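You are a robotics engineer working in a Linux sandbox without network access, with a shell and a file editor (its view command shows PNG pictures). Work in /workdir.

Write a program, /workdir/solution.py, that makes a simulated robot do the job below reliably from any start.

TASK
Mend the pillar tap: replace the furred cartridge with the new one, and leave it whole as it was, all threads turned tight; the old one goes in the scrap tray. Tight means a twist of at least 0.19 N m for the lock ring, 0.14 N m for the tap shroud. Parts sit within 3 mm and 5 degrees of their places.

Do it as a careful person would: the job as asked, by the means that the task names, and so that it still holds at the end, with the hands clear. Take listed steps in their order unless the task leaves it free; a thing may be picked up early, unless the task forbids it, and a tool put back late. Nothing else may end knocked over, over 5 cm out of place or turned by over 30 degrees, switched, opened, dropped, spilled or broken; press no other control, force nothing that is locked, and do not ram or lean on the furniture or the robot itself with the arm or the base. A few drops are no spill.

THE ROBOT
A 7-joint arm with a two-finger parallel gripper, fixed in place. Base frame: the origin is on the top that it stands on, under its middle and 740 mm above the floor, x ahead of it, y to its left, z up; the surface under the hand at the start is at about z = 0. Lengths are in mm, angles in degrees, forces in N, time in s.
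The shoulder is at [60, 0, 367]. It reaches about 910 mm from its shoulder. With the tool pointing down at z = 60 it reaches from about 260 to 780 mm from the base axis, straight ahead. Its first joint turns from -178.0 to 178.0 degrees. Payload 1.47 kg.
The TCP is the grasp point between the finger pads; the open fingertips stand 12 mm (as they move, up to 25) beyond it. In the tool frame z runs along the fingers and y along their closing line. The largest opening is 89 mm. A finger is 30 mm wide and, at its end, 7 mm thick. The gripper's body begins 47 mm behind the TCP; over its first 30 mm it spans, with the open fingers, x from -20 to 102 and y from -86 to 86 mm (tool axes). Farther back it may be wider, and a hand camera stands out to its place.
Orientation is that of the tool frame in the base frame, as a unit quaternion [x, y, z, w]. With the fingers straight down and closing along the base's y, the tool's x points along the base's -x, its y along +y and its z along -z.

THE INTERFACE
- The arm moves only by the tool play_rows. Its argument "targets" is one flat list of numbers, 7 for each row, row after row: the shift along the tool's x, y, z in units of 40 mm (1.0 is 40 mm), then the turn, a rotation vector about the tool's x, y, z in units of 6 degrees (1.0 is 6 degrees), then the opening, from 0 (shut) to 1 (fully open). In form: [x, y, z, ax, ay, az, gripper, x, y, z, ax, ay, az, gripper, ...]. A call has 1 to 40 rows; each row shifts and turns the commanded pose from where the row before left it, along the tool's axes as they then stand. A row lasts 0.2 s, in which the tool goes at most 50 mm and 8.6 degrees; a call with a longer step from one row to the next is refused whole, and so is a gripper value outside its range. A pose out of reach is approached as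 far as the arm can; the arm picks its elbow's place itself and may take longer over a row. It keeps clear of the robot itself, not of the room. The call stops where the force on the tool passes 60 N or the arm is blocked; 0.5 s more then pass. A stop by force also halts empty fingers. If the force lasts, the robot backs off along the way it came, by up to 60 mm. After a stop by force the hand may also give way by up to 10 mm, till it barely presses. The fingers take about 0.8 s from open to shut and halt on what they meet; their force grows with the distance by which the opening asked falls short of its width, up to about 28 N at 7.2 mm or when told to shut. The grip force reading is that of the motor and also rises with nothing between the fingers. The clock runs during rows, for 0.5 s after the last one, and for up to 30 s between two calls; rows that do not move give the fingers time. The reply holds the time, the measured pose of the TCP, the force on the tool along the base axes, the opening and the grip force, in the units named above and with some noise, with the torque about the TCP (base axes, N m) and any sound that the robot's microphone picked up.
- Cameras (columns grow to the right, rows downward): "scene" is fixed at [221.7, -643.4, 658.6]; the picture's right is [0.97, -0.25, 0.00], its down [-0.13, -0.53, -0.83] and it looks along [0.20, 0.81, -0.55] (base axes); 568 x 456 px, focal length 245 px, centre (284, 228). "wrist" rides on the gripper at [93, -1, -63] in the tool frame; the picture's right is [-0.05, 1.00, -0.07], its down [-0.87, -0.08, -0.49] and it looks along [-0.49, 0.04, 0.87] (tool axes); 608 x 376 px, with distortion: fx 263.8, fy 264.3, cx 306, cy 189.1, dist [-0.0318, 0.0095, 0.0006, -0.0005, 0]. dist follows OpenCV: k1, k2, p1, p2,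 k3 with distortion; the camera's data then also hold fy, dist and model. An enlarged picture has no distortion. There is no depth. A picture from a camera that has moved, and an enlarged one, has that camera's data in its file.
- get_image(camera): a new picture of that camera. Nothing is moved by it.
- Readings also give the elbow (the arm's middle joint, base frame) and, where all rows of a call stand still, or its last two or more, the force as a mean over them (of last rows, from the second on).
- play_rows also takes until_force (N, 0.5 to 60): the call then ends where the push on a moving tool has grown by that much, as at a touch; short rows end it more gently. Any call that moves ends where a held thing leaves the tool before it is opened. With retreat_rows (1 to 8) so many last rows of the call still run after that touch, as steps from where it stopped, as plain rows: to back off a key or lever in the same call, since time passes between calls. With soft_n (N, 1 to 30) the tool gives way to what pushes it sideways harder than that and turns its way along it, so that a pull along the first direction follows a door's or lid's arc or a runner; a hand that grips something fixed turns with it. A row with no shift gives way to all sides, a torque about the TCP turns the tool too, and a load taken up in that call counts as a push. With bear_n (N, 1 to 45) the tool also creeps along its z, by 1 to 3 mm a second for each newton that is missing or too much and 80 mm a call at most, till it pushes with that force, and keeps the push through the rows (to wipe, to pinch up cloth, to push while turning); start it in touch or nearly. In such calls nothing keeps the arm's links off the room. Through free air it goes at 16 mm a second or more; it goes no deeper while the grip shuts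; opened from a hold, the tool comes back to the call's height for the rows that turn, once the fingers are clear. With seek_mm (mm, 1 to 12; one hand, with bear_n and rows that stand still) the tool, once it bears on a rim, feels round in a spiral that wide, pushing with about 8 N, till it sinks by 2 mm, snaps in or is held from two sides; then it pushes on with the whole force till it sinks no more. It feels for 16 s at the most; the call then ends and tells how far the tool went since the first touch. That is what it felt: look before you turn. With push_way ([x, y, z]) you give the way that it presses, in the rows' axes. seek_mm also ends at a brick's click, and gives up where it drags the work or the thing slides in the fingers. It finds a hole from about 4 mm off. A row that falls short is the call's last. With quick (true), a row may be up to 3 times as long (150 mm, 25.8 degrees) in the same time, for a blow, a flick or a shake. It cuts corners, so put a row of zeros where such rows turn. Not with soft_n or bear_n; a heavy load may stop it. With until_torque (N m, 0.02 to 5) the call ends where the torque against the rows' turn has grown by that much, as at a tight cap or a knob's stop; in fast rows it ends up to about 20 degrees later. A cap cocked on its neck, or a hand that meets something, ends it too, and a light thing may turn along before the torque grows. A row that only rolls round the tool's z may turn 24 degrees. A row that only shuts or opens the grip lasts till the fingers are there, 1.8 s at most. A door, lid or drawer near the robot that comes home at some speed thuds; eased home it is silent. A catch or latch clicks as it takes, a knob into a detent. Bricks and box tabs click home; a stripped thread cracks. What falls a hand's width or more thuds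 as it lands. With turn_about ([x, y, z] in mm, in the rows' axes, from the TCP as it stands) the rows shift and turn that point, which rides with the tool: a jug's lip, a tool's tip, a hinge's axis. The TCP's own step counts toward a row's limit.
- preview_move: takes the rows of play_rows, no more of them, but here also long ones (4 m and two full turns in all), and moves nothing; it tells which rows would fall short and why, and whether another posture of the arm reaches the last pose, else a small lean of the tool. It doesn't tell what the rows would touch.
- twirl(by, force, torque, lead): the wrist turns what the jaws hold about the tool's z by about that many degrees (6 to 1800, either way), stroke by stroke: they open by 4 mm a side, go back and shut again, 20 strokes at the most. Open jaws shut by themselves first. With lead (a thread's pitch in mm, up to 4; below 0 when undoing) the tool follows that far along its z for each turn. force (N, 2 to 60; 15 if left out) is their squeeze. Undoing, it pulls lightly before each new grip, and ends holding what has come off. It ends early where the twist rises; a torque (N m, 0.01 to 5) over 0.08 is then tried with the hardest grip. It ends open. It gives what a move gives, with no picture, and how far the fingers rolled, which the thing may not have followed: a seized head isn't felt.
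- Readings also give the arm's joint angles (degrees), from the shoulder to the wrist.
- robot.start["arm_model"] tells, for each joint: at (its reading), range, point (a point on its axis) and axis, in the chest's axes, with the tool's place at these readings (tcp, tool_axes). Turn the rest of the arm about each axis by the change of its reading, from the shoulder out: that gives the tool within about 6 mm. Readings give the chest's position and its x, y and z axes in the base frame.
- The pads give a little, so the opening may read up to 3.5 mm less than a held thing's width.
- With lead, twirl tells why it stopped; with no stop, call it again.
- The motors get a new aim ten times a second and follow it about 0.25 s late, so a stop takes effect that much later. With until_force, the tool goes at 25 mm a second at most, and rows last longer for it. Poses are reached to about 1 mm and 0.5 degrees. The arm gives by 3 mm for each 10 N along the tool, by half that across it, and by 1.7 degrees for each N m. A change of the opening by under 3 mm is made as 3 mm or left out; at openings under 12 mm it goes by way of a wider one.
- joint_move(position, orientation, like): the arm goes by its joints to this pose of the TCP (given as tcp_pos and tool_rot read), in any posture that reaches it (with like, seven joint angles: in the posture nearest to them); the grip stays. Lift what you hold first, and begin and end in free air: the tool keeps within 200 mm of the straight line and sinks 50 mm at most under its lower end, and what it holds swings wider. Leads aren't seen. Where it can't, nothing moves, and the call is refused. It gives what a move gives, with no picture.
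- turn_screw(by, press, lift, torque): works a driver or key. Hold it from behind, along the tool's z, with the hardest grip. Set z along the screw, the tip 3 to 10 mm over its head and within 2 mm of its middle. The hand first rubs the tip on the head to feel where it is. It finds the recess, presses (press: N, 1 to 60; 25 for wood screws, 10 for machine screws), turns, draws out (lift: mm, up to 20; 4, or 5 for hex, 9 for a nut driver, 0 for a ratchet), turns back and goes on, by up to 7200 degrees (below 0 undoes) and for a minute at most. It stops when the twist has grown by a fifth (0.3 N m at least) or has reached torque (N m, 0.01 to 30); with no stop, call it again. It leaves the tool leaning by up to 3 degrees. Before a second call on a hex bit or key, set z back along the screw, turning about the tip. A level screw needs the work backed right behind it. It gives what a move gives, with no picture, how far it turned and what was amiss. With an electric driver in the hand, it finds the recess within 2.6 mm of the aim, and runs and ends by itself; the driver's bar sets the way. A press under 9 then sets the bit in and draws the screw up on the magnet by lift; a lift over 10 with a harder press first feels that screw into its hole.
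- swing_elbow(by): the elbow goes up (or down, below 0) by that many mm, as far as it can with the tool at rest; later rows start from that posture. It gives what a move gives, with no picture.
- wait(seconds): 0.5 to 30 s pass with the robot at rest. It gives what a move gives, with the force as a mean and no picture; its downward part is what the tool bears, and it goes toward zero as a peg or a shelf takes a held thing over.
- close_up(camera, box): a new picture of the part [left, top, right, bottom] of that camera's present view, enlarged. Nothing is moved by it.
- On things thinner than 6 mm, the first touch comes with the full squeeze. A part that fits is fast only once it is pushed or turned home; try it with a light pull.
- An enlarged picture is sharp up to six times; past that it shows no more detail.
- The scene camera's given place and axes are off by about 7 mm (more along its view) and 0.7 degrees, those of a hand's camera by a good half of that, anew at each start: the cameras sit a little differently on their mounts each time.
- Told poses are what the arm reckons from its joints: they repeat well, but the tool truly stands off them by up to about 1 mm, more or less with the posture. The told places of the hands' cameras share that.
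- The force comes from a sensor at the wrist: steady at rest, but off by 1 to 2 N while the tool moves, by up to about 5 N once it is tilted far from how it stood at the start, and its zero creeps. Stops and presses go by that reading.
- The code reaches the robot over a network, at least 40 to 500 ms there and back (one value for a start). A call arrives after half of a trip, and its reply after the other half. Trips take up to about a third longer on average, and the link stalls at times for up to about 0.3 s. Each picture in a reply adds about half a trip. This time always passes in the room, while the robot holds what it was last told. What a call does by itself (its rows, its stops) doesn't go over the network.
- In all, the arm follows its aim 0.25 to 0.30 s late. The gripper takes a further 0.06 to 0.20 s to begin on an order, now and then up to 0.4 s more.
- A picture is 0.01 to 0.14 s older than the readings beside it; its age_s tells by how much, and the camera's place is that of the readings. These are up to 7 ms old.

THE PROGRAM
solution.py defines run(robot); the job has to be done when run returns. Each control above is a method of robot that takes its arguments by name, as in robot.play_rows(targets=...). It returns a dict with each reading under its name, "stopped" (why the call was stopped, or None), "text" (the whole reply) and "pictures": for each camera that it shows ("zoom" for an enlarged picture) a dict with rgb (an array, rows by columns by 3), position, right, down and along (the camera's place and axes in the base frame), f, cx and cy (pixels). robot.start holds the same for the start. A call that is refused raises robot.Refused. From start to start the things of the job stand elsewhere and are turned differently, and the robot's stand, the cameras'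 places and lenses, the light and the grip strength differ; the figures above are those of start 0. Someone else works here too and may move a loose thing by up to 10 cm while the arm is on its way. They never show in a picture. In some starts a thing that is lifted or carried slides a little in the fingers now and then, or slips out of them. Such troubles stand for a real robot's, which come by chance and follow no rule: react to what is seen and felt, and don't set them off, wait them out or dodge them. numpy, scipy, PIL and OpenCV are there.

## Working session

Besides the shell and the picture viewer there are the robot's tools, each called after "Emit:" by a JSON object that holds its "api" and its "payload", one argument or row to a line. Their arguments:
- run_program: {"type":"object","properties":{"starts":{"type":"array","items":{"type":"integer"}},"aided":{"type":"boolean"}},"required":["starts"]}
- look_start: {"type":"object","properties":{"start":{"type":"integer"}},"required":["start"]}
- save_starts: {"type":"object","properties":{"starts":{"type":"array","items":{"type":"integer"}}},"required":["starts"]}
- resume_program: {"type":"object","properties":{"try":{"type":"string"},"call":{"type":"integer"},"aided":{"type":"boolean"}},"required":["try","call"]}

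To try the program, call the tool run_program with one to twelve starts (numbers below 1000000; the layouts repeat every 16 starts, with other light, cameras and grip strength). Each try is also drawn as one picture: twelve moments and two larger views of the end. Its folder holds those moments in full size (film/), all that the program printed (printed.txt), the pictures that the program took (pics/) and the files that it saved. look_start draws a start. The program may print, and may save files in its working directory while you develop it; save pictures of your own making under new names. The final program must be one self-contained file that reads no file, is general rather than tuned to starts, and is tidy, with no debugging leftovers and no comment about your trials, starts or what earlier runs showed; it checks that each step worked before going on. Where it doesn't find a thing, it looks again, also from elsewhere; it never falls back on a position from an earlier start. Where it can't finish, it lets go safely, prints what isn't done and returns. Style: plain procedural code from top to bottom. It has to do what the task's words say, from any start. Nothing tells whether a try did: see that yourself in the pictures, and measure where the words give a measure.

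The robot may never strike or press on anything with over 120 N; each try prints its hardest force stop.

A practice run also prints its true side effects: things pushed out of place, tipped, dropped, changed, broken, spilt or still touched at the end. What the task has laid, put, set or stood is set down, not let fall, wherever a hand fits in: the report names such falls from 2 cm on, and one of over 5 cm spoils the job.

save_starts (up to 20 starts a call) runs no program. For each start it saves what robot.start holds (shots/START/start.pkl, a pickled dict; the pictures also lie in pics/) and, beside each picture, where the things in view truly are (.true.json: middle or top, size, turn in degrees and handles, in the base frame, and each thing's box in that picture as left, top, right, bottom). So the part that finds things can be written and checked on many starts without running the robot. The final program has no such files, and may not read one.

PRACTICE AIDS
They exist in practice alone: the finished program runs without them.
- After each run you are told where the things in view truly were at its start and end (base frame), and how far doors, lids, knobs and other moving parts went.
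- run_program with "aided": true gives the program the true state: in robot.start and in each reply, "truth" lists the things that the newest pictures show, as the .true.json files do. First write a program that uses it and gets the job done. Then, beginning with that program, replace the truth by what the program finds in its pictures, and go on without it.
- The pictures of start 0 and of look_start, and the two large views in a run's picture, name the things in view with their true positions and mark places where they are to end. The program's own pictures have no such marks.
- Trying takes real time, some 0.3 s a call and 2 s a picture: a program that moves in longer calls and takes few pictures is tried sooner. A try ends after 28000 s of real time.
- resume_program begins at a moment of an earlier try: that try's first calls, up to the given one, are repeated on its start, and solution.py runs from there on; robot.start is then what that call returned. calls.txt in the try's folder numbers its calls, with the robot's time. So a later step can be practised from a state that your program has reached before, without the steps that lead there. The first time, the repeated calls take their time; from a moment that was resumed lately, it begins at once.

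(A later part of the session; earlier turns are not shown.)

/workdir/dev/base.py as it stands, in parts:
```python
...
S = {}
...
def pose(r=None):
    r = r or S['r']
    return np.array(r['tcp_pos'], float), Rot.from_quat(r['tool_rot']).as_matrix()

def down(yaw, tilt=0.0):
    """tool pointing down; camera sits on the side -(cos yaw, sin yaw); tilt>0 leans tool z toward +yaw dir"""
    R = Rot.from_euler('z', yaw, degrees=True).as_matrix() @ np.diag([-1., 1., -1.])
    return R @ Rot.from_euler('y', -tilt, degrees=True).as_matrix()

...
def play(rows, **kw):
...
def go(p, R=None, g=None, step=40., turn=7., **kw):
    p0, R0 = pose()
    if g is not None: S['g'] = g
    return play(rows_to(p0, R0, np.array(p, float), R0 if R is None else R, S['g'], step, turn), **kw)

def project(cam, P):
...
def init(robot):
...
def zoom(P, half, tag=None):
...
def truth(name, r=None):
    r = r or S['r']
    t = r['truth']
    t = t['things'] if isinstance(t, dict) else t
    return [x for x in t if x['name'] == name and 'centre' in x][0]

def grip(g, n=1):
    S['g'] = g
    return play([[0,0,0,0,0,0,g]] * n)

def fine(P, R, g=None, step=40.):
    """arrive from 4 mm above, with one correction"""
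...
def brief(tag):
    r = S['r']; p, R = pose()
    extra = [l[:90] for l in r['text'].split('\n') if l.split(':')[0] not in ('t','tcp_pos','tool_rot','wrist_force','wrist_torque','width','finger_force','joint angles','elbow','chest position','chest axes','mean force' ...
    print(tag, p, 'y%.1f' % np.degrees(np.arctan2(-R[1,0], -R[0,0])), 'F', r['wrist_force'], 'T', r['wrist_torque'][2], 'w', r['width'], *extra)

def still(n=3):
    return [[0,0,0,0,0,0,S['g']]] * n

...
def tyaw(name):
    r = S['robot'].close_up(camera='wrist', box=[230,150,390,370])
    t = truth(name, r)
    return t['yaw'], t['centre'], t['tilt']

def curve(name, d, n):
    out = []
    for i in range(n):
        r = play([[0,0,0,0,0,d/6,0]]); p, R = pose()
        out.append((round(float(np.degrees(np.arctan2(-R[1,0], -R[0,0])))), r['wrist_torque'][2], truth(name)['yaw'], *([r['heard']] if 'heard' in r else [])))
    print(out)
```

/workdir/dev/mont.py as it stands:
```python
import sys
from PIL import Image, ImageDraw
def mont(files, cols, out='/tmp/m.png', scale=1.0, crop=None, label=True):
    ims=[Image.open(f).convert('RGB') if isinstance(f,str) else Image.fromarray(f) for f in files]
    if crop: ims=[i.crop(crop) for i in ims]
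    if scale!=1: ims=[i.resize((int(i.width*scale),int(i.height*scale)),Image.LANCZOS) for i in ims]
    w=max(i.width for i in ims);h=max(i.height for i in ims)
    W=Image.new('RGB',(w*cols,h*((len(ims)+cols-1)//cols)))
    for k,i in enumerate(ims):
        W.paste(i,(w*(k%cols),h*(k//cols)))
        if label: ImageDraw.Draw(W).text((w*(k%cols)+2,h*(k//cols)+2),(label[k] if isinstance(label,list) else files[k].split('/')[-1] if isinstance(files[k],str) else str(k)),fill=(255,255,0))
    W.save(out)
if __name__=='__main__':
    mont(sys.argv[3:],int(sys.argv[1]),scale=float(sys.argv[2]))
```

Emit:
{"api": "resume_program", "payload": {
  "try": "013_start0",
  "call": 298,
  "aided": true
}}

```text
start 0: the program ran to its end; ended at 700 s after 98 calls; force stops 0; side effects: none; picture: runs/014_start0/film.png
truly, at the start (base frame, mm): new cartridge middle [614.0, 179.0, 32.0], turned -95.0 degrees; tap shroud middle [468.0, 89.0, 128.0], turned 137.0 degrees; tap head middle [465.0, 72.0, 162.0], turned -10.0 degrees; scrap tray top [652.0, 56.0, 4.0], turned 122.0 degrees; shampoo flask middle [277.0, -57.0, 60.0], turned -4.0 degrees; scrap tray middle [652.0, 56.0, 11.0], turned 122.0 degrees
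truly, at the end (base frame, mm): tap shroud middle [468.0, 89.0, 128.0], turned 44.0 degrees; tap head middle [466.0, 72.0, 164.0], turned -9.0 degrees; furred cartridge middle [653.0, 57.0, 36.0], turned 31.0 degrees; scrap tray top [653.0, 56.0, 4.0], turned 122.0 degrees; scrap tray middle [653.0, 56.0, 11.0], turned 122.0 degrees; shampoo flask middle [277.0, -57.0, 60.0], turned -4.0 degrees; leaflet middle [571.0, 366.0, 132.0], turned -8.0 degrees; hand wash flask middle [182.0, 321.0, 60.0], turned 38.0 degrees
: the torque grew by the amount asked; the commanded pose is now the measu
  truth [('tap shroud', [468.0, 89.0, 128.0], [46.0, 46.0, 33.0], 63.0, 0, [111.0, 144.0])]
[(-102, 0.14, 61.0), (-105, 0.16, 58.0), (-108, 0.19, 55.0), (-111, 0.2, 52.0), (-114, 0.22, 49.0), (-117, 0.23, 46.0), (-120, 0.35, 43.0), (-123, 0.64, 43.0), (-125, 0.85, 43.0), (-128, 0.63, 43.0), (-131, 0.61, 43.0), (-135, 0.51, 43.0), (-138, 0.4, 43.0), (-141, 0.36, 43.0), (-144, 0.3, 44.0), (-147, 0.22, 44.0), (-150, 0.37, 43.0), (-152, 0.73, 43.0), (-156, 0.74, 43.0), (-159, 0.67, 43.0)]
grip [407.4 -61.6  33.7] y80.0 F [-0.1, 0.2, -0.1] T 0.0 w 47.2
  truth [('new cartridge', [469.0, 89.0, 133.0], [21.0, 21.0, 64.0], -114.0, 1, [101.0, 165.0]), ('tap head', [467.0, 70.0, 188.0], [47.0, 82.0, 34.0], -2.0, 0, [171.0, 205.0])]
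 in [468.3  87.9 202.2] y87.0 F [-0.2, 0.2, -1.3] T 0.0 w 47.2
 in [468.2  88.2 200.4] y86.9 F [-0.2, 0.4, -1.2] T 0.0 w 47.2
 in [468.4  88.2 198.2] y86.9 F [-0.2, 0.4, -1.4] T 0.0 w 47.2
 in [468.9  88.3 196.5] y87.0 F [-0.3, 0.5, -1.2] T 0.0 w 47.2
 in [469.   88.6 194.9] y87.0 F [-0.4, 1.0, -0.2] T -0.01 w 47.2
 in [469.7  89.3 193.9] y87.0 F [-0.7, 2.3, 2.7] T 0.0 w 47.2
 in [468.8  88.6 190.3] y86.9 F [-0.5, 1.4, -1.1] T 0.0 w 47.2
 in [469.   88.7 188.5] y87.0 F [-0.7, 0.7, -0.8] T 0.0 w 47.2
 in [468.8  88.8 186.4] y87.0 F [-0.4, 0.9, -0.7] T 0.02 w 47.2
 in [468.8  88.5 185.1] y87.0 F [-0.1, 2.9, -0.7] T 0.01 w 47.2
 in [468.8  88.9 182.4] y87.0 F [-0.4, 2.8, -1.2] T 0.0 w 47.2
 in [468.7  89.2 181. ] y87.0 F [-0.2, 3.7, -1.0] T 0.0 w 47.2
 in [469.   89.3 180.8] y87.0 F [-1.4, 3.3, 3.1] T 0.0 w 47.2
 in [469.1  89.1 180.4] y87.0 F [-4.0, 2.9, 7.5] T -0.01 w 47.2
 in [469.2  89.2 180.3] y87.0 F [-5.5, 2.4, 10.2] T 0.0 w 47.2
 in [469.3  89.4 180.1] y87.0 F [-7.4, 2.2, 14.8] T -0.01 w 47.2
  truth [('new cartridge', [469.0, 89.0, 133.0], [21.0, 21.0, 64.0], -114.0, 1, [101.0, 165.0]), ('tap head', [469.0, 71.0, 163.0], [47.0, 82.0, 34.0], -1.0, 1, [145.0, 181.0])]
  truth [('new cartridge', [469.0, 89.0, 133.0], [21.0, 21.0, 64.0], -114.0, 1, [101.0, 165.0]), ('tap head', [468.0, 71.0, 164.0], [47.0, 82.0, 34.0], -1.0, 0, [147.0, 181.0])]
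[(86, -0.01, -2.0), (85, 0.0, -3.0), (84, 0.0, -4.0), (83, -0.01, -5.0), (82, 0.03, -6.0), (81, -0.01, -7.0), (80, 0.0, -8.0), (79, -0.01, -9.0)]
  truth [('new cartridge', [469.0, 89.0, 133.0], [21.0, 21.0, 64.0], -114.0, 0, [101.0, 165.0]), ('tap head', [466.0, 72.0, 164.0], [47.0, 82.0, 34.0], -9.0, 0, [146.0, 181.0])]
```

```bash
cd /workdir; sed -n 56,70p runs/010_start0/calls.txt | tr '\n' ';'; tail -20 runs/014_start0/calls.txt | tr '\n' ';'; head -16 runs/014_start0/printed.txt | cut -c1-110; cat > dev/e11.py <<'EOF'
def run(robot):
    init(robot); S['g'] = 0.6
    X, Y = 468.4, 88.8
    brief('start')
    p, R = pose(); go([p[0], p[1], 225])
    go([X, Y, 225], down(170)); fine([X, Y, 148], down(260)); grip(0, 3)
    curve('lock ring', 2, 20)
EOF
cat dev/base.py dev/e11.py > solution.py
```

```text
56 94.9 s play_rows;57 96.4 s play_rows;58 96.7 s close_up;59 98.6 s play_rows;60 100.6 s play_rows;61 102.5 s play_rows;62 103.8 s play_rows;63 105.7 s play_rows;64 106.8 s play_rows;65 107.9 s play_rows;66 109.0 s play_rows;67 110.1 s play_rows;68 111.2 s play_rows;69 115.5 s play_rows;70 117.2 s play_rows;377 674.3 s play_rows;378 676.2 s play_rows;379 678.1 s play_rows;380 680.0 s play_rows;381 680.4 s close_up;382 682.2 s play_rows;383 684.4 s play_rows;384 686.3 s play_rows;385 686.6 s close_up;386 687.9 s play_rows;387 689.0 s play_rows;388 690.1 s play_rows;389 691.2 s play_rows;390 692.3 s play_rows;391 693.4 s play_rows;392 694.5 s play_rows;393 695.6 s play_rows;394 696.0 s close_up;395 698.1 s play_rows;396 699.4 s play_rows;grip [489.1 -60.2  33.8] y79.9 F [-0.3, 0.2, -0.4] T -0.01 w 46.3
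on [468.7  88.6 147.8] y-100.0 F [0.1, 0.3, 0.1] T -0.01 w 46.3 stopped in row 39: the force on the tool chang
on [468.7  88.6 147.8] y-100.0 F [-0.1, 0.5, 0.2] T 0.0 w 46.3 stopped in row 4: the force on the tool changed
  truth [('tap shroud', [468.0, 89.0, 130.0], [46.0, 46.0, 33.0], -42.0, 0, [114.0, 147.0])]
 turn [468.5  89.  147.1] y80.0 F [-3.1, -0.4, 5.4] T 0.02 w 46.3
  truth [('tap shroud', [468.0, 89.0, 130.0], [46.0, 46.0, 33.0], 138.0, 0, [113.0, 146.0])]
 turn [468.7  88.3 145. ] y80.2 F [-2.3, -1.5, 3.8] T 0.03 w 46.3
  truth [('tap shroud', [468.0, 89.0, 129.0], [46.0, 46.0, 33.0], -42.0, 0, [112.0, 146.0])]
 turn [468.5  88.5 142.8] y80.1 F [-1.5, 0.1, 3.2] T 0.03 w 46.1
  truth [('tap shroud', [468.0, 89.0, 128.0], [46.0, 46.0, 33.0], 137.0, 0, [112.0, 145.0])]
 turn [469.   88.8 141.4] y-173.6 F [-0.4, 0.7, 0.2] T -0.1 w 46.1 stopped in row 8: the torque grew by the am
  truth [('tap shroud', [468.0, 89.0, 128.0], [46.0, 46.0, 33.0], 63.0, 0, [111.0, 144.0])]
[(-102, 0.14, 61.0), (-105, 0.16, 58.0), (-108, 0.19, 55.0), (-111, 0.2, 52.0), (-114, 0.22, 49.0), (-117, 0.2
grip [407.4 -61.6  33.7] y80.0 F [-0.1, 0.2, -0.1] T 0.0 w 47.2
  truth [('new cartridge', [469.0, 89.0, 133.0], [21.0, 21.0, 64.0], -114.0, 1, [101.0, 165.0]), ('tap head', 
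 in [468.3  87.9 202.2] y87.0 F [-0.2, 0.2, -1.3] T 0.0 w 47.2
```

Emit:
{"api": "resume_program", "payload": {
  "try": "010_start0",
  "call": 58,
  "aided": true
}}

```text
start 0: the program crashed; ended at 111 s after 7 calls; force stops 0; side effects: lock ring is still touched; picture: runs/015_start0/film.png
truly, at the start (base frame, mm): new cartridge middle [614.0, 179.0, 32.0], turned -95.0 degrees; tap shroud middle [468.0, 89.0, 128.0], turned 137.0 degrees; tap head middle [465.0, 72.0, 162.0], turned -10.0 degrees; scrap tray top [652.0, 56.0, 4.0], turned 122.0 degrees; shampoo flask middle [277.0, -57.0, 60.0], turned -4.0 degrees; scrap tray middle [652.0, 56.0, 11.0], turned 122.0 degrees
truly, at the end (base frame, mm): new cartridge middle [614.0, 179.0, 32.0], turned -95.0 degrees; lock ring middle [468.0, 89.0, 129.0], turned -10.0 degrees; tap shroud middle [489.0, -61.0, 17.0], turned 138.0 degrees; tap head middle [404.0, -79.0, 17.0], turned -9.0 degrees; furred cartridge middle [468.0, 89.0, 133.0], turned -10.0 degrees; scrap tray top [652.0, 56.0, 4.0], turned 122.0 degrees; scrap tray middle [652.0, 56.0, 11.0], turned 122.0 degrees; shampoo flask middle [277.0, -57.0, 60.0], turned -4.0 degrees; leaflet middle [571.0, 366.0, 132.0], turned -8.0 degrees; hand wash flask middle [182.0, 321.0, 60.0], turned 38.0 degrees
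start [487.6 -60.9  80.4] y79.9 F [0.1, 0.1, -0.2] T 0.01 w 67.2 3.11 times; it has an f, cx and cy of its own
Traceback (most recent call last):
  File "solution.py", line 181, in run
    curve('lock ring', 2, 20)
    ~~~~~^^^^^^^^^^^^^^^^^^^^
  File "solution.py", line 173, in curve
    out.append((round(float(np.degrees(np.arctan2(-R[1,0], -R[0,0])))), r['wrist_torque'][2], truth(name)['yaw'], *([r['heard']] if 'heard' in r else [])))
                                                                                              ~~~~~^^^^^^
  File "solution.py", line 88, in truth
    return [x for x in t if x['name'] == name and 'centre' in x][0]
           ~~~~~~~~~~~~~~~~~~~~~~~~~~~~~~~~~~~~~~~~~~~~~~~~~~~~~^^^
IndexError: list index out of range
```

```bash
cd /workdir; cat > dev/e11.py <<'EOF'
def run(robot):
    init(robot); S['g'] = 0
    print(tyaw('lock ring'))
    curve('lock ring', 2, 20)
EOF
cat dev/base.py dev/e11.py > solution.py
```

```text
(no output)
```

Emit:
{"api": "resume_program", "payload": {
  "try": "015_start0",
  "call": 64,
  "aided": true
}}

```text
start 0: the program ran to its end; ended at 133 s after 22 calls; force stops 0; side effects: lock ring is still touched; picture: runs/016_start0/film.png
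truly, at the start (base frame, mm): new cartridge middle [614.0, 179.0, 32.0], turned -95.0 degrees; tap shroud middle [468.0, 89.0, 128.0], turned 137.0 degrees; tap head middle [465.0, 72.0, 162.0], turned -10.0 degrees; scrap tray top [652.0, 56.0, 4.0], turned 122.0 degrees; shampoo flask middle [277.0, -57.0, 60.0], turned -4.0 degrees; scrap tray middle [652.0, 56.0, 11.0], turned 122.0 degrees
truly, at the end (base frame, mm): new cartridge middle [614.0, 179.0, 32.0], turned -95.0 degrees; lock ring middle [468.0, 89.0, 129.0], turned -10.0 degrees; tap shroud middle [489.0, -61.0, 17.0], turned 138.0 degrees; tap head middle [404.0, -79.0, 17.0], turned -9.0 degrees; furred cartridge middle [468.0, 89.0, 133.0], turned -10.0 degrees; scrap tray top [652.0, 56.0, 4.0], turned 122.0 degrees; scrap tray middle [652.0, 56.0, 11.0], turned 122.0 degrees; shampoo flask middle [277.0, -57.0, 60.0], turned -4.0 degrees; leaflet middle [571.0, 366.0, 132.0], turned -8.0 degrees; hand wash flask middle [182.0, 321.0, 60.0], turned 38.0 degrees
(-10.0, [468.0, 89.0, 129.0], 0)
[(-101, 0.31, -10.0), (-103, 0.3, -10.0), (-105, 0.26, -10.0), (-107, 0.21, -10.0), (-109, 0.18, -10.0), (-112, 0.08, -10.0), (-114, 0.19, -10.0), (-115, 0.52, -10.0), (-116, 0.66, -10.0), (-119, 0.49, -10.0), (-121, 0.49, -10.0), (-123, 0.48, -10.0), (-125, 0.43, -10.0), (-127, 0.37, -10.0), (-129, 0.33, -10.0), (-131, 0.34, -10.0), (-133, 0.27, -10.0), (-135, 0.25, -10.0), (-138, 0.17, -10.0), (-140, 0.14, -10.0)]
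```

```bash
cd /workdir; cat > dev/e12.py <<'EOF'
def run(robot):
    init(robot); S['g'] = 0
    X, Y = 468.4, 88.8
    S['names'] = ['tap head', 'new cartridge']
    for i in range(9):
        play([[0,0,1/40,0,0,0,0]]*2 + still()); brief(' in'); print(truth('tap head')['foot_top_z'])
        if S['r']['wrist_force'][2] > 45: break
    play([[0,0,-1/40,0,0,0,0]]*int(S['r']['wrist_force'][2]*0.4)); brief('relax')
    grip(0.7); grip(0, 3)
    zoom([X, Y, 165], 40)
    curve('tap head', 1, 8)
    zoom([X, Y, 165], 40)
    for i in range(5):
        play([[0,0,-1/40,0,0,0,0]] + still()); brief(' pull')
    grip(0.7); go([X, Y, 260])
EOF
cat dev/base.py dev/e12.py > solution.py
```

```text
(no output)
```

Emit:
{"api": "resume_program", "payload": {
  "try": "014_start0",
  "call": 380,
  "aided": true
}}

```text
start 0: the program ran to its end; ended at 726 s after 30 calls; force stops 0; side effects: none; picture: runs/017_start0/film.png
truly, at the start (base frame, mm): new cartridge middle [614.0, 179.0, 32.0], turned -95.0 degrees; tap shroud middle [468.0, 89.0, 128.0], turned 137.0 degrees; tap head middle [465.0, 72.0, 162.0], turned -10.0 degrees; scrap tray top [652.0, 56.0, 4.0], turned 122.0 degrees; shampoo flask middle [277.0, -57.0, 60.0], turned -4.0 degrees; scrap tray middle [652.0, 56.0, 11.0], turned 122.0 degrees
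truly, at the end (base frame, mm): tap shroud middle [468.0, 89.0, 128.0], turned 42.0 degrees; tap head middle [470.0, 72.0, 162.0], turned 5.0 degrees; furred cartridge middle [653.0, 57.0, 36.0], turned 31.0 degrees; scrap tray top [653.0, 56.0, 4.0], turned 122.0 degrees; scrap tray middle [653.0, 56.0, 11.0], turned 122.0 degrees; shampoo flask middle [277.0, -57.0, 60.0], turned -4.0 degrees; leaflet middle [571.0, 366.0, 132.0], turned -8.0 degrees; hand wash flask middle [182.0, 321.0, 60.0], turned 38.0 degrees
 in [469.5  91.1 178.7] y84.7 F [-5.7, 4.7, 16.9] T -0.03 w 46.8
[146.0, 181.0]
 in [469.7  91.  178.3] y84.7 F [-8.0, 3.2, 21.7] T -0.04 w 46.8
[146.0, 181.0]
 in [469.6  90.8 175.2] y84.7 F [-7.0, 3.0, 19.0] T -0.03 w 46.8
[146.0, 181.0]
 in [469.7  90.7 175.1] y84.7 F [-9.1, 2.9, 23.0] T -0.03 w 46.8
[146.0, 181.0]
 in [469.7  90.3 173.3] y84.7 F [-9.5, 2.5, 23.1] T -0.02 w 46.3
[146.0, 181.0]
 in [469.1  90.4 171.3] y84.4 F [-10.8, 3.4, 24.0] T -0.19 w 46.3 heard: snap
[145.0, 180.0]
 in [469.   90.4 169.9] y84.4 F [-12.3, 3.4, 26.1] T -0.21 w 46.3
[145.0, 180.0]
 in [469.1  90.3 169.7] y84.3 F [-13.7, 3.3, 30.0] T -0.23 w 46.3
[145.0, 180.0]
 in [469.1  90.4 169.5] y84.3 F [-16.1, 2.5, 35.2] T -0.24 w 46.3
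[145.0, 180.0]
relax [469.   90.4 169.6] y84.3 F [-0.2, 6.3, 3.4] T -0.25 w 46.8
  truth [('tap head', [470.0, 72.0, 162.0], [47.0, 82.0, 34.0], 5.0, 0, [145.0, 180.0])]
[(84, 0.17, 5.0), (84, 0.38, 5.0), (83, 0.55, 5.0), (82, 0.7, 5.0), (81, 0.61, 5.0), (80, 0.65, 5.0), (79, 0.72, 5.0), (78, 0.75, 5.0)]
  truth [('tap head', [470.0, 72.0, 162.0], [47.0, 82.0, 34.0], 5.0, 0, [145.0, 180.0])]
 pull [468.7  88.7 169.8] y78.0 F [0.1, 2.7, 2.6] T 0.76 w 46.8
 pull [468.7  88.6 169.8] y78.0 F [1.4, 3.2, 0.4] T 0.74 w 46.8
 pull [468.7  88.6 169.8] y77.9 F [2.5, 3.3, -0.1] T 0.76 w 46.8
 pull [468.7  88.6 169.8] y77.9 F [3.8, 3.7, -2.5] T 0.72 w 46.8
 pull [468.7  88.6 169.8] y77.8 F [4.8, 3.8, -4.6] T 0.72 w 46.8
```

```bash
cd /workdir; tail -1 runs/017_start0/calls.txt; cat > dev/e13.py <<'EOF'
def run(robot):
    init(robot); S['g'] = 0.7
    X, Y = 468.4, 88.8
    S['names'] = []
    for want in (-8, -13, -18, -23, -28, -33, -38, -43, -48):
        fine([X, Y, 176], down(80), 0.7); y0 = tyaw('tap head')[0]
        grip(0, 3)
        fs = []
        for i in range(8):
            r = play([[0,0,-1/40,0,0,0,0]]*2); fs.append(r['wrist_force'][2])
            if 'heard' in r: break
        go([X, Y, 205], step=5)
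        y1 = tyaw('tap head')[0]
        fine([X, Y, 200], down(80 + want - y1))
        cy = tyaw('new cartridge')
        play([[0,0,1.5/40,0,0,0,0]]*22, until_force=9)
        grip(0.7); y2 = tyaw('tap head')
        go([X, Y, 215]); grip(0); fine([X, Y, 209], down(80))
        gs = []
        for i in range(12):
            r = play([[0,0,1/40,0,0,0,0]]*2); gs.append((r['tcp_pos'][2], r['wrist_force'][2]))
            if 'heard' in r or r['wrist_force'][2] > 40: break
        go([X, Y, 220], step=4); grip(0.7)
        print(want, 'pull', fs, 'cart', cy, 'set', y2, gs[-4:], r.get('heard'), '->', tyaw('tap head'))
EOF
cat dev/base.py dev/e13.py > solution.py
```

```text
410 725.7 s play_rows
```

Emit:
{"api": "resume_program", "payload": {
  "try": "017_start0",
  "call": 410,
  "aided": true
}}

```text
start 0: the program ran to its end; ended at 1122 s after 289 calls; force stops 0; side effects: the hand isn't clear of tap head; picture: runs/018_start0/film.png
truly, at the start (base frame, mm): new cartridge middle [614.0, 179.0, 32.0], turned -95.0 degrees; tap shroud middle [468.0, 89.0, 128.0], turned 137.0 degrees; tap head middle [465.0, 72.0, 162.0], turned -10.0 degrees; scrap tray top [652.0, 56.0, 4.0], turned 122.0 degrees; shampoo flask middle [277.0, -57.0, 60.0], turned -4.0 degrees; scrap tray middle [652.0, 56.0, 11.0], turned 122.0 degrees
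truly, at the end (base frame, mm): tap shroud middle [468.0, 89.0, 128.0], turned 42.0 degrees; tap head middle [455.0, 78.0, 162.0], turned -49.0 degrees; furred cartridge middle [653.0, 57.0, 36.0], turned 31.0 degrees; scrap tray top [653.0, 56.0, 4.0], turned 122.0 degrees; scrap tray middle [653.0, 56.0, 11.0], turned 122.0 degrees; shampoo flask middle [277.0, -57.0, 60.0], turned -4.0 degrees; leaflet middle [571.0, 366.0, 132.0], turned -8.0 degrees; hand wash flask middle [182.0, 321.0, 60.0], turned 38.0 degrees
-8 pull [-2.9, -7.5, -12.3, -16.8, -0.8] cart (-114.0, [468.0, 89.0, 133.0], 1) set (-8.0, [466.0, 72.0, 164.0], 0) [(205.4, 12.3), (205.3, 16.1), (204.8, 20.1), (204.3, 23.2)] snap -> (-8.0, [466.0, 72.0, 162.0], 0)
-13 pull [-3.0, -7.8, -12.5, -17.0, -0.6] cart (-114.0, [468.0, 89.0, 133.0], 1) set (-11.0, [465.0, 72.0, 164.0], 0) [(205.5, 13.4), (205.3, 17.0), (205.0, 20.5), (204.3, 23.1)] snap -> (-11.0, [465.0, 72.0, 162.0], 0)
-18 pull [-5.3, -10.8, -15.3, -0.8] cart (-114.0, [468.0, 89.0, 133.0], 0) set (-17.0, [463.0, 73.0, 164.0], 0) [(205.3, 12.8), (205.2, 16.8), (204.8, 20.3), (204.1, 22.7)] snap -> (-17.0, [463.0, 72.0, 162.0], 0)
-23 pull [-5.1, -10.4, -15.0, -19.8, -0.9] cart (-114.0, [469.0, 89.0, 133.0], 0) set (-23.0, [462.0, 73.0, 164.0], 0) [(205.2, 14.5), (205.2, 16.3), (204.9, 19.9), (204.4, 22.5)] snap -> (-23.0, [462.0, 73.0, 162.0], 0)
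-28 pull [-4.6, -9.3, -13.8, -18.6, -1.5] cart (-114.0, [468.0, 89.0, 133.0], 0) set (-28.0, [461.0, 74.0, 164.0], 0) [(205.2, 15.9), (205.0, 18.1), (204.8, 21.1), (204.4, 25.9)] snap -> (-28.0, [460.0, 74.0, 162.0], 0)
-33 pull [-5.0, -10.7, -15.3, -17.4, -0.8] cart (-114.0, [468.0, 89.0, 133.0], 1) set (-33.0, [459.0, 74.0, 164.0], 0) [(205.3, 16.0), (205.0, 19.5), (204.7, 21.2), (204.4, 4.8)] snap -> (-33.0, [459.0, 74.0, 162.0], 0)
-38 pull [-2.6, -7.1, -11.6, -16.4, -1.5] cart (-114.0, [468.0, 89.0, 133.0], 1) set (-38.0, [458.0, 76.0, 164.0], 0) [(205.4, 12.2), (205.4, 16.7), (204.7, 19.3), (204.2, 22.6)] snap -> (-38.0, [458.0, 75.0, 162.0], 0)
-43 pull [-5.2, -10.3, -15.0, -19.6, -0.8] cart (-114.0, [469.0, 89.0, 133.0], 0) set (-43.0, [457.0, 76.0, 164.0], 0) [(205.5, 13.1), (205.4, 16.3), (205.0, 19.5), (204.2, 22.9)] snap -> (-43.0, [456.0, 76.0, 162.0], 0)
-48 pull [-3.6, -8.5, -12.7, -17.4, -1.3] cart (-114.0, [468.0, 89.0, 133.0], 0) set (-49.0, [455.0, 78.0, 164.0], 0) [(205.4, 8.3), (205.4, 12.8), (205.4, 17.0), (204.8, 14.2)] snap -> (-49.0, [455.0, 78.0, 162.0], 0)
```

Emit:
{"api": "save_starts", "payload": {
  "starts": [16,17,18,19,20,21,22,23,24,25,26,27,28,29,30,31,32,33,34,35]
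}}

```text
shots/16: start.pkl, pics/000_scene.true.json, pics/000_wrist.true.json
shots/17: start.pkl, pics/000_scene.true.json, pics/000_wrist.true.json
shots/18: start.pkl, pics/000_scene.true.json, pics/000_wrist.true.json
shots/19: start.pkl, pics/000_scene.true.json, pics/000_wrist.true.json
shots/20: start.pkl, pics/000_scene.true.json, pics/000_wrist.true.json
shots/21: start.pkl, pics/000_scene.true.json, pics/000_wrist.true.json
shots/22: start.pkl, pics/000_scene.true.json, pics/000_wrist.true.json
shots/23: start.pkl, pics/000_scene.true.json, pics/000_wrist.true.json
shots/24: start.pkl, pics/000_scene.true.json, pics/000_wrist.true.json
shots/25: start.pkl, pics/000_scene.true.json, pics/000_wrist.true.json
shots/26: start.pkl, pics/000_scene.true.json, pics/000_wrist.true.json
shots/27: start.pkl, pics/000_scene.true.json, pics/000_wrist.true.json
shots/28: start.pkl, pics/000_scene.true.json, pics/000_wrist.true.json
shots/29: start.pkl, pics/000_scene.true.json, pics/000_wrist.true.json
shots/30: start.pkl, pics/000_scene.true.json, pics/000_wrist.true.json
shots/31: start.pkl, pics/000_scene.true.json, pics/000_wrist.true.json
shots/32: start.pkl, pics/000_scene.true.json, pics/000_wrist.true.json
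shots/33: start.pkl, pics/000_scene.true.json, pics/000_wrist.true.json
shots/34: start.pkl, pics/000_scene.true.json, pics/000_wrist.true.json
shots/35: start.pkl, pics/000_scene.true.json, pics/000_wrist.true.json
```

Emit:
{"api": "save_starts", "payload": {
  "starts": [36,37,38,39,40,41,42,43,44,45,46,47,48,49,50,51,52,53,54,55]
}}

```text
shots/36: start.pkl, pics/000_scene.true.json, pics/000_wrist.true.json
shots/37: start.pkl, pics/000_scene.true.json, pics/000_wrist.true.json
shots/38: start.pkl, pics/000_scene.true.json, pics/000_wrist.true.json
shots/39: start.pkl, pics/000_scene.true.json, pics/000_wrist.true.json
shots/40: start.pkl, pics/000_scene.true.json, pics/000_wrist.true.json
shots/41: start.pkl, pics/000_scene.true.json, pics/000_wrist.true.json
shots/42: start.pkl, pics/000_scene.true.json, pics/000_wrist.true.json
shots/43: start.pkl, pics/000_scene.true.json, pics/000_wrist.true.json
shots/44: start.pkl, pics/000_scene.true.json, pics/000_wrist.true.json
shots/45: start.pkl, pics/000_scene.true.json, pics/000_wrist.true.json
shots/46: start.pkl, pics/000_scene.true.json, pics/000_wrist.true.json
shots/47: start.pkl, pics/000_scene.true.json, pics/000_wrist.true.json
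shots/48: start.pkl, pics/000_scene.true.json, pics/000_wrist.true.json
shots/49: start.pkl, pics/000_scene.true.json, pics/000_wrist.true.json
shots/50: start.pkl, pics/000_scene.true.json, pics/000_wrist.true.json
shots/51: start.pkl, pics/000_scene.true.json, pics/000_wrist.true.json
shots/52: start.pkl, pics/000_scene.true.json, pics/000_wrist.true.json
shots/53: start.pkl, pics/000_scene.true.json, pics/000_wrist.true.json
shots/54: start.pkl, pics/000_scene.true.json, pics/000_wrist.true.json
shots/55: start.pkl, pics/000_scene.true.json, pics/000_wrist.true.json
```

```bash
cd /workdir; cat > dev/tab.py <<'EOF'
import json,pickle,numpy as np
def load(s):
    T={}
    for c in ('scene','wrist'):
        for t in json.load(open(f'/workdir/shots/{s}/pics/000_{c}.true.json'))['things']:
            if 'centre' in t: T[t['name']]=t
    return T
if __name__=='__main__':
  names=set()
  for l in range(16):
    for s in range(l,56,16):
        T=load(s); names|=set(T)
        a=np.array(T['tap shroud']['centre'][:2]); y=T['tap head']['yaw']; c,sn=np.cos(np.radians(y)),np.sin(np.radians(y))
        loc=lambda n: (np.array([[c,sn],[-sn,c]])@(np.array(T[n]['centre'][:2])-a)).round().astype(int).tolist() if n in T else None
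        rad=lambda n: int(np.hypot(T[n]['centre'][0]-60,T[n]['centre'][1])) if n in T else None
        print(s,a.astype(int),int(y),T['tap head']['size'][1],'cart',loc('new cartridge'),rad('new cartridge'),T.get('new cartridge',{}).get('tilt'),'tray',loc('scrap tray'),rad('scrap tray'),'leaf',loc('leaflet'),'fl',loc('shampoo flask'),loc('hand wash flask'))
  print(names)
EOF
python3 dev/tab.py
```

```text
0 [468  89] -10 82.0 cart [128, 114] 582 0 tray [187, -1] 594 leaf None fl [-163, -177] None
16 [468  89] -10 82.0 cart [128, 114] 582 0 tray None None leaf [53, 291] fl [-163, -177] [-322, 179]
32 [468  89] -10 82.0 cart [128, 114] 582 0 tray None None leaf None fl [-163, -177] None
48 [468  89] -10 82.0 cart [128, 114] 582 0 tray None None leaf None fl [-163, -177] None
1 [364 108] 10 83.0 cart [110, 58] 442 0 tray [179, -32] 497 leaf None fl [-113, -233] None
17 [364 108] 10 83.0 cart [110, 58] 442 0 tray [179, -32] 497 leaf None fl [-113, -233] None
33 [364 108] 10 83.0 cart [110, 58] 442 0 tray [179, -32] 497 leaf [27, 224] fl [-113, -233] [-264, 201]
49 [364 108] 10 83.0 cart [110, 58] 442 0 tray None None leaf [27, 224] fl None None
2 [ 297 -276] -43 83.0 cart [118, 69] 480 0 tray None None leaf [-17, 291] fl None [-316, 173]
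18 [ 297 -276] -43 83.0 cart [118, 69] 480 0 tray [143, -68] 515 leaf [-17, 291] fl None None
34 [ 297 -276] -43 83.0 cart [118, 69] 480 0 tray [143, -68] 515 leaf None fl [-155, -269] None
50 [ 297 -276] -43 83.0 cart [118, 69] 480 0 tray None None leaf None fl [-156, -270] None
3 [503  98] -2 79.0 cart [152, 63] 617 0 tray None None leaf [92, 250] fl None [-225, 194]
19 [503  98] -2 79.0 cart [152, 62] 616 0 tray None None leaf [92, 250] fl None [-225, 194]
35 [503  98] -2 79.0 cart [152, 63] 617 0 tray None None leaf None fl [-113, -219] None
51 [503  98] -2 79.0 cart [152, 63] 617 0 tray None None leaf None fl [-113, -219] None
4 [126 639] -76 82.0 cart [25, -64] 599 0 tray [269, -67] 367 leaf [84, 207] fl None None
20 [126 639] -76 82.0 cart [25, -64] 599 0 tray [269, -67] 367 leaf [84, 207] fl None None
36 [126 639] -76 82.0 cart [25, -64] 599 0 tray None None leaf [84, 207] fl None None
52 [126 639] -76 82.0 cart [25, -64] 599 0 tray [269, -67] 367 leaf None fl None None
5 [340 269] 33 85.0 cart [37, 69] 441 0 tray None None leaf None fl [-152, -157] None
21 [340 269] 33 85.0 cart [37, 69] 441 0 tray [195, -47] 576 leaf [24, 262] fl [-152, -157] [-244, 173]
37 [340 269] 33 85.0 cart [37, 69] 441 0 tray None None leaf [24, 262] fl None [-244, 173]
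53 [340 269] 33 85.0 cart [37, 69] 441 0 tray None None leaf [24, 263] fl None [-244, 173]
6 [419  78] -4 82.0 cart [176, -35] 532 0 tray None None leaf [105, 221] fl None None
22 [419  78] -4 82.0 cart [176, -35] 532 0 tray [243, -82] 596 leaf [105, 221] fl [-147, -245] None
38 [419  78] -4 82.0 cart [176, -35] 532 0 tray [243, -82] 596 leaf [105, 221] fl [-147, -245] None
54 [419  78] -4 82.0 cart [176, -35] 532 0 tray None None leaf None fl [-147, -245] None
7 [438 -16] -5 80.0 cart [-52, 56] 333 0 tray [131, 68] 515 leaf [81, 287] fl None [-226, 176]
23 [438 -16] -5 80.0 cart [-52, 56] 333 0 tray [131, 68] 515 leaf [81, 287] fl None [-226, 176]
39 [438 -16] -5 80.0 cart [-52, 56] 333 0 tray [131, 68] 515 leaf None fl [-108, -252] None
55 [438 -16] -5 80.0 cart [-52, 56] 333 0 tray None None leaf None fl [-108, -252] None
8 [529  82] 7 81.0 cart [-78, -78] 401 0 tray None None leaf None fl [-125, -243] None
24 [529  82] 7 81.0 cart [-78, -78] 401 0 tray None None leaf None fl [-125, -243] None
40 [529  82] 7 81.0 cart [-78, -78] 401 0 tray None None leaf None fl [-125, -243] [-250, 143]
9 [505 270] 11 77.0 cart [8, 97] 568 0 tray None None leaf None fl [-172, -237] [-237, 166]
25 [505 270] 11 77.0 cart [8, 97] 568 0 tray None None leaf None fl None [-237, 166]
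41 [505 270] 11 77.0 cart [8, 97] 568 0 tray None None leaf None fl [-172, -237] None
10 [470 264] 13 77.0 cart [-88, -94] 377 0 tray None None leaf [74, 207] fl [-116, -192] None
26 [470 264] 13 77.0 cart [-88, -94] 377 0 tray None None leaf None fl [-116, -192] None
42 [470 264] 13 77.0 cart [-88, -94] 377 0 tray None None leaf [74, 207] fl None [-347, 162]
11 [ 501 -100] -12 88.0 cart [102, 68] 557 0 tray None None leaf None fl None [-278, 197]
27 [ 501 -100] -12 88.0 cart [102, 68] 557 0 tray None None leaf None fl [-166, -252] None
43 [ 501 -100] -12 88.0 cart [102, 68] 557 0 tray None None leaf None fl None [-278, 197]
12 [499 175] 12 80.0 cart [287, -20] 755 0 tray None None leaf [-19, 296] fl [-139, -166] [-296, 192]
28 [499 175] 12 80.0 cart [287, -20] 755 0 tray None None leaf None fl [-139, -166] None
44 [499 175] 12 80.0 cart [287, -20] 755 0 tray None None leaf [-19, 296] fl None [-296, 192]
13 [461   9] -10 79.0 cart [181, 35] 585 0 tray None None leaf None fl [-161, -252] None
29 [461   9] -10 79.0 cart [181, 35] 585 0 tray None None leaf [92, 257] fl None [-222, 186]
45 [461   9] -10 79.0 cart [181, 35] 585 0 tray None None leaf [92, 257] fl None [-222, 186]
14 [ 434 -279] 169 84.0 cart [108, 67] 412 0 tray None None leaf None fl None None
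30 [ 434 -279] 169 84.0 cart [108, 67] 412 0 tray None None leaf None fl None None
46 [ 434 -279] 169 84.0 cart [108, 67] 412 0 tray [231, 72] 333 leaf [27, 284] fl [-133, -190] None
15 [436 373] -148 85.0 cart [22, 79] 495 0 tray None None leaf [125, 257] fl None None
31 [436 373] -148 85.0 cart [22, 79] 495 0 tray None None leaf [125, 257] fl None None
47 [436 373] -148 85.0 cart [22, 79] 495 0 tray [144, -64] 414 leaf [125, 257] fl [-124, -225] None
{'tap head', 'shampoo flask', 'leaflet', 'tap shroud', 'hand wash flask', 'new cartridge', 'scrap tray'}
```

```bash
cd /workdir
cat > /tmp/a.py <<'EOF'
import pickle,numpy as np,cv2,sys
sys.path.insert(0,'/workdir/dev')
from base import project
from tab import load
from mont import mont
out=[];lab=[]
for s in (1,13,17,29,33,45,24,40,12,28,9,25):
    d=pickle.load(open(f'/workdir/shots/{s}/start.pkl','rb')); c=d['pictures']['wrist']; T=load(s)
    im=cv2.GaussianBlur(c['rgb'].astype(np.float32),(0,0),1.0)
    L=np.log(im+6); ch=np.stack([L[...,0]-L[...,1],L[...,2]-L[...,1]],-1)
    a=np.array(T['tap shroud']['centre']); g=np.mgrid[-250:250:8,-250:250:8].reshape(2,-1).T
    uv=project(c,np.c_[g+a[:2],np.zeros(len(g))]).round().astype(int); ok=(uv[:,0]>=0)&(uv[:,0]<608)&(uv[:,1]>=0)&(uv[:,1]<376)
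    v=ch[uv[ok,1],uv[ok,0]]; w=v[:,0]-v[:,1]; v=v[w>np.percentile(w,50)]
    m=np.median(v,0); print(s,m,1.48*np.median(abs(v-m),0))
    e=ch-m
    vis=np.stack([128+e[...,0]*400,128-0*e[...,0],128+e[...,1]*250],-1).clip(0,255).astype(np.uint8)
    out+=[c['rgb'],vis];lab+=[str(s),'']
mont(out,4,scale=0.75,label=lab)
EOF
python3 /tmp/a.py
```

```text
1 [ 0.1328876 -0.5887568] [0.02466417 0.05225602]
13 [ 0.24957514 -0.8768892 ] [0.01783634 0.05273556]
17 [ 0.20019102 -0.4646132 ] [0.01646478 0.04975143]
29 [ 0.22970295 -0.15406227] [0.01554628 0.0140424 ]
33 [ 0.22359562 -0.34226656] [0.01856041 0.05021349]
45 [ 0.16315317 -0.18859625] [0.0219034  0.02587589]
24 [ 0.18027759 -0.5009365 ] [0.0145544 0.0204168]
40 [ 0.17352867 -0.6938858 ] [0.01455898 0.0431242 ]
12 [ 0.16736555 -0.29350805] [0.01345947 0.01956677]
28 [ 0.4096229 -0.3580916] [0.01853747 0.01822837]
9 [ 0.31124902 -0.317132  ] [0.02002831 0.01596672]
25 [ 0.23940706 -0.31375027] [0.02009923 0.02187623]
```

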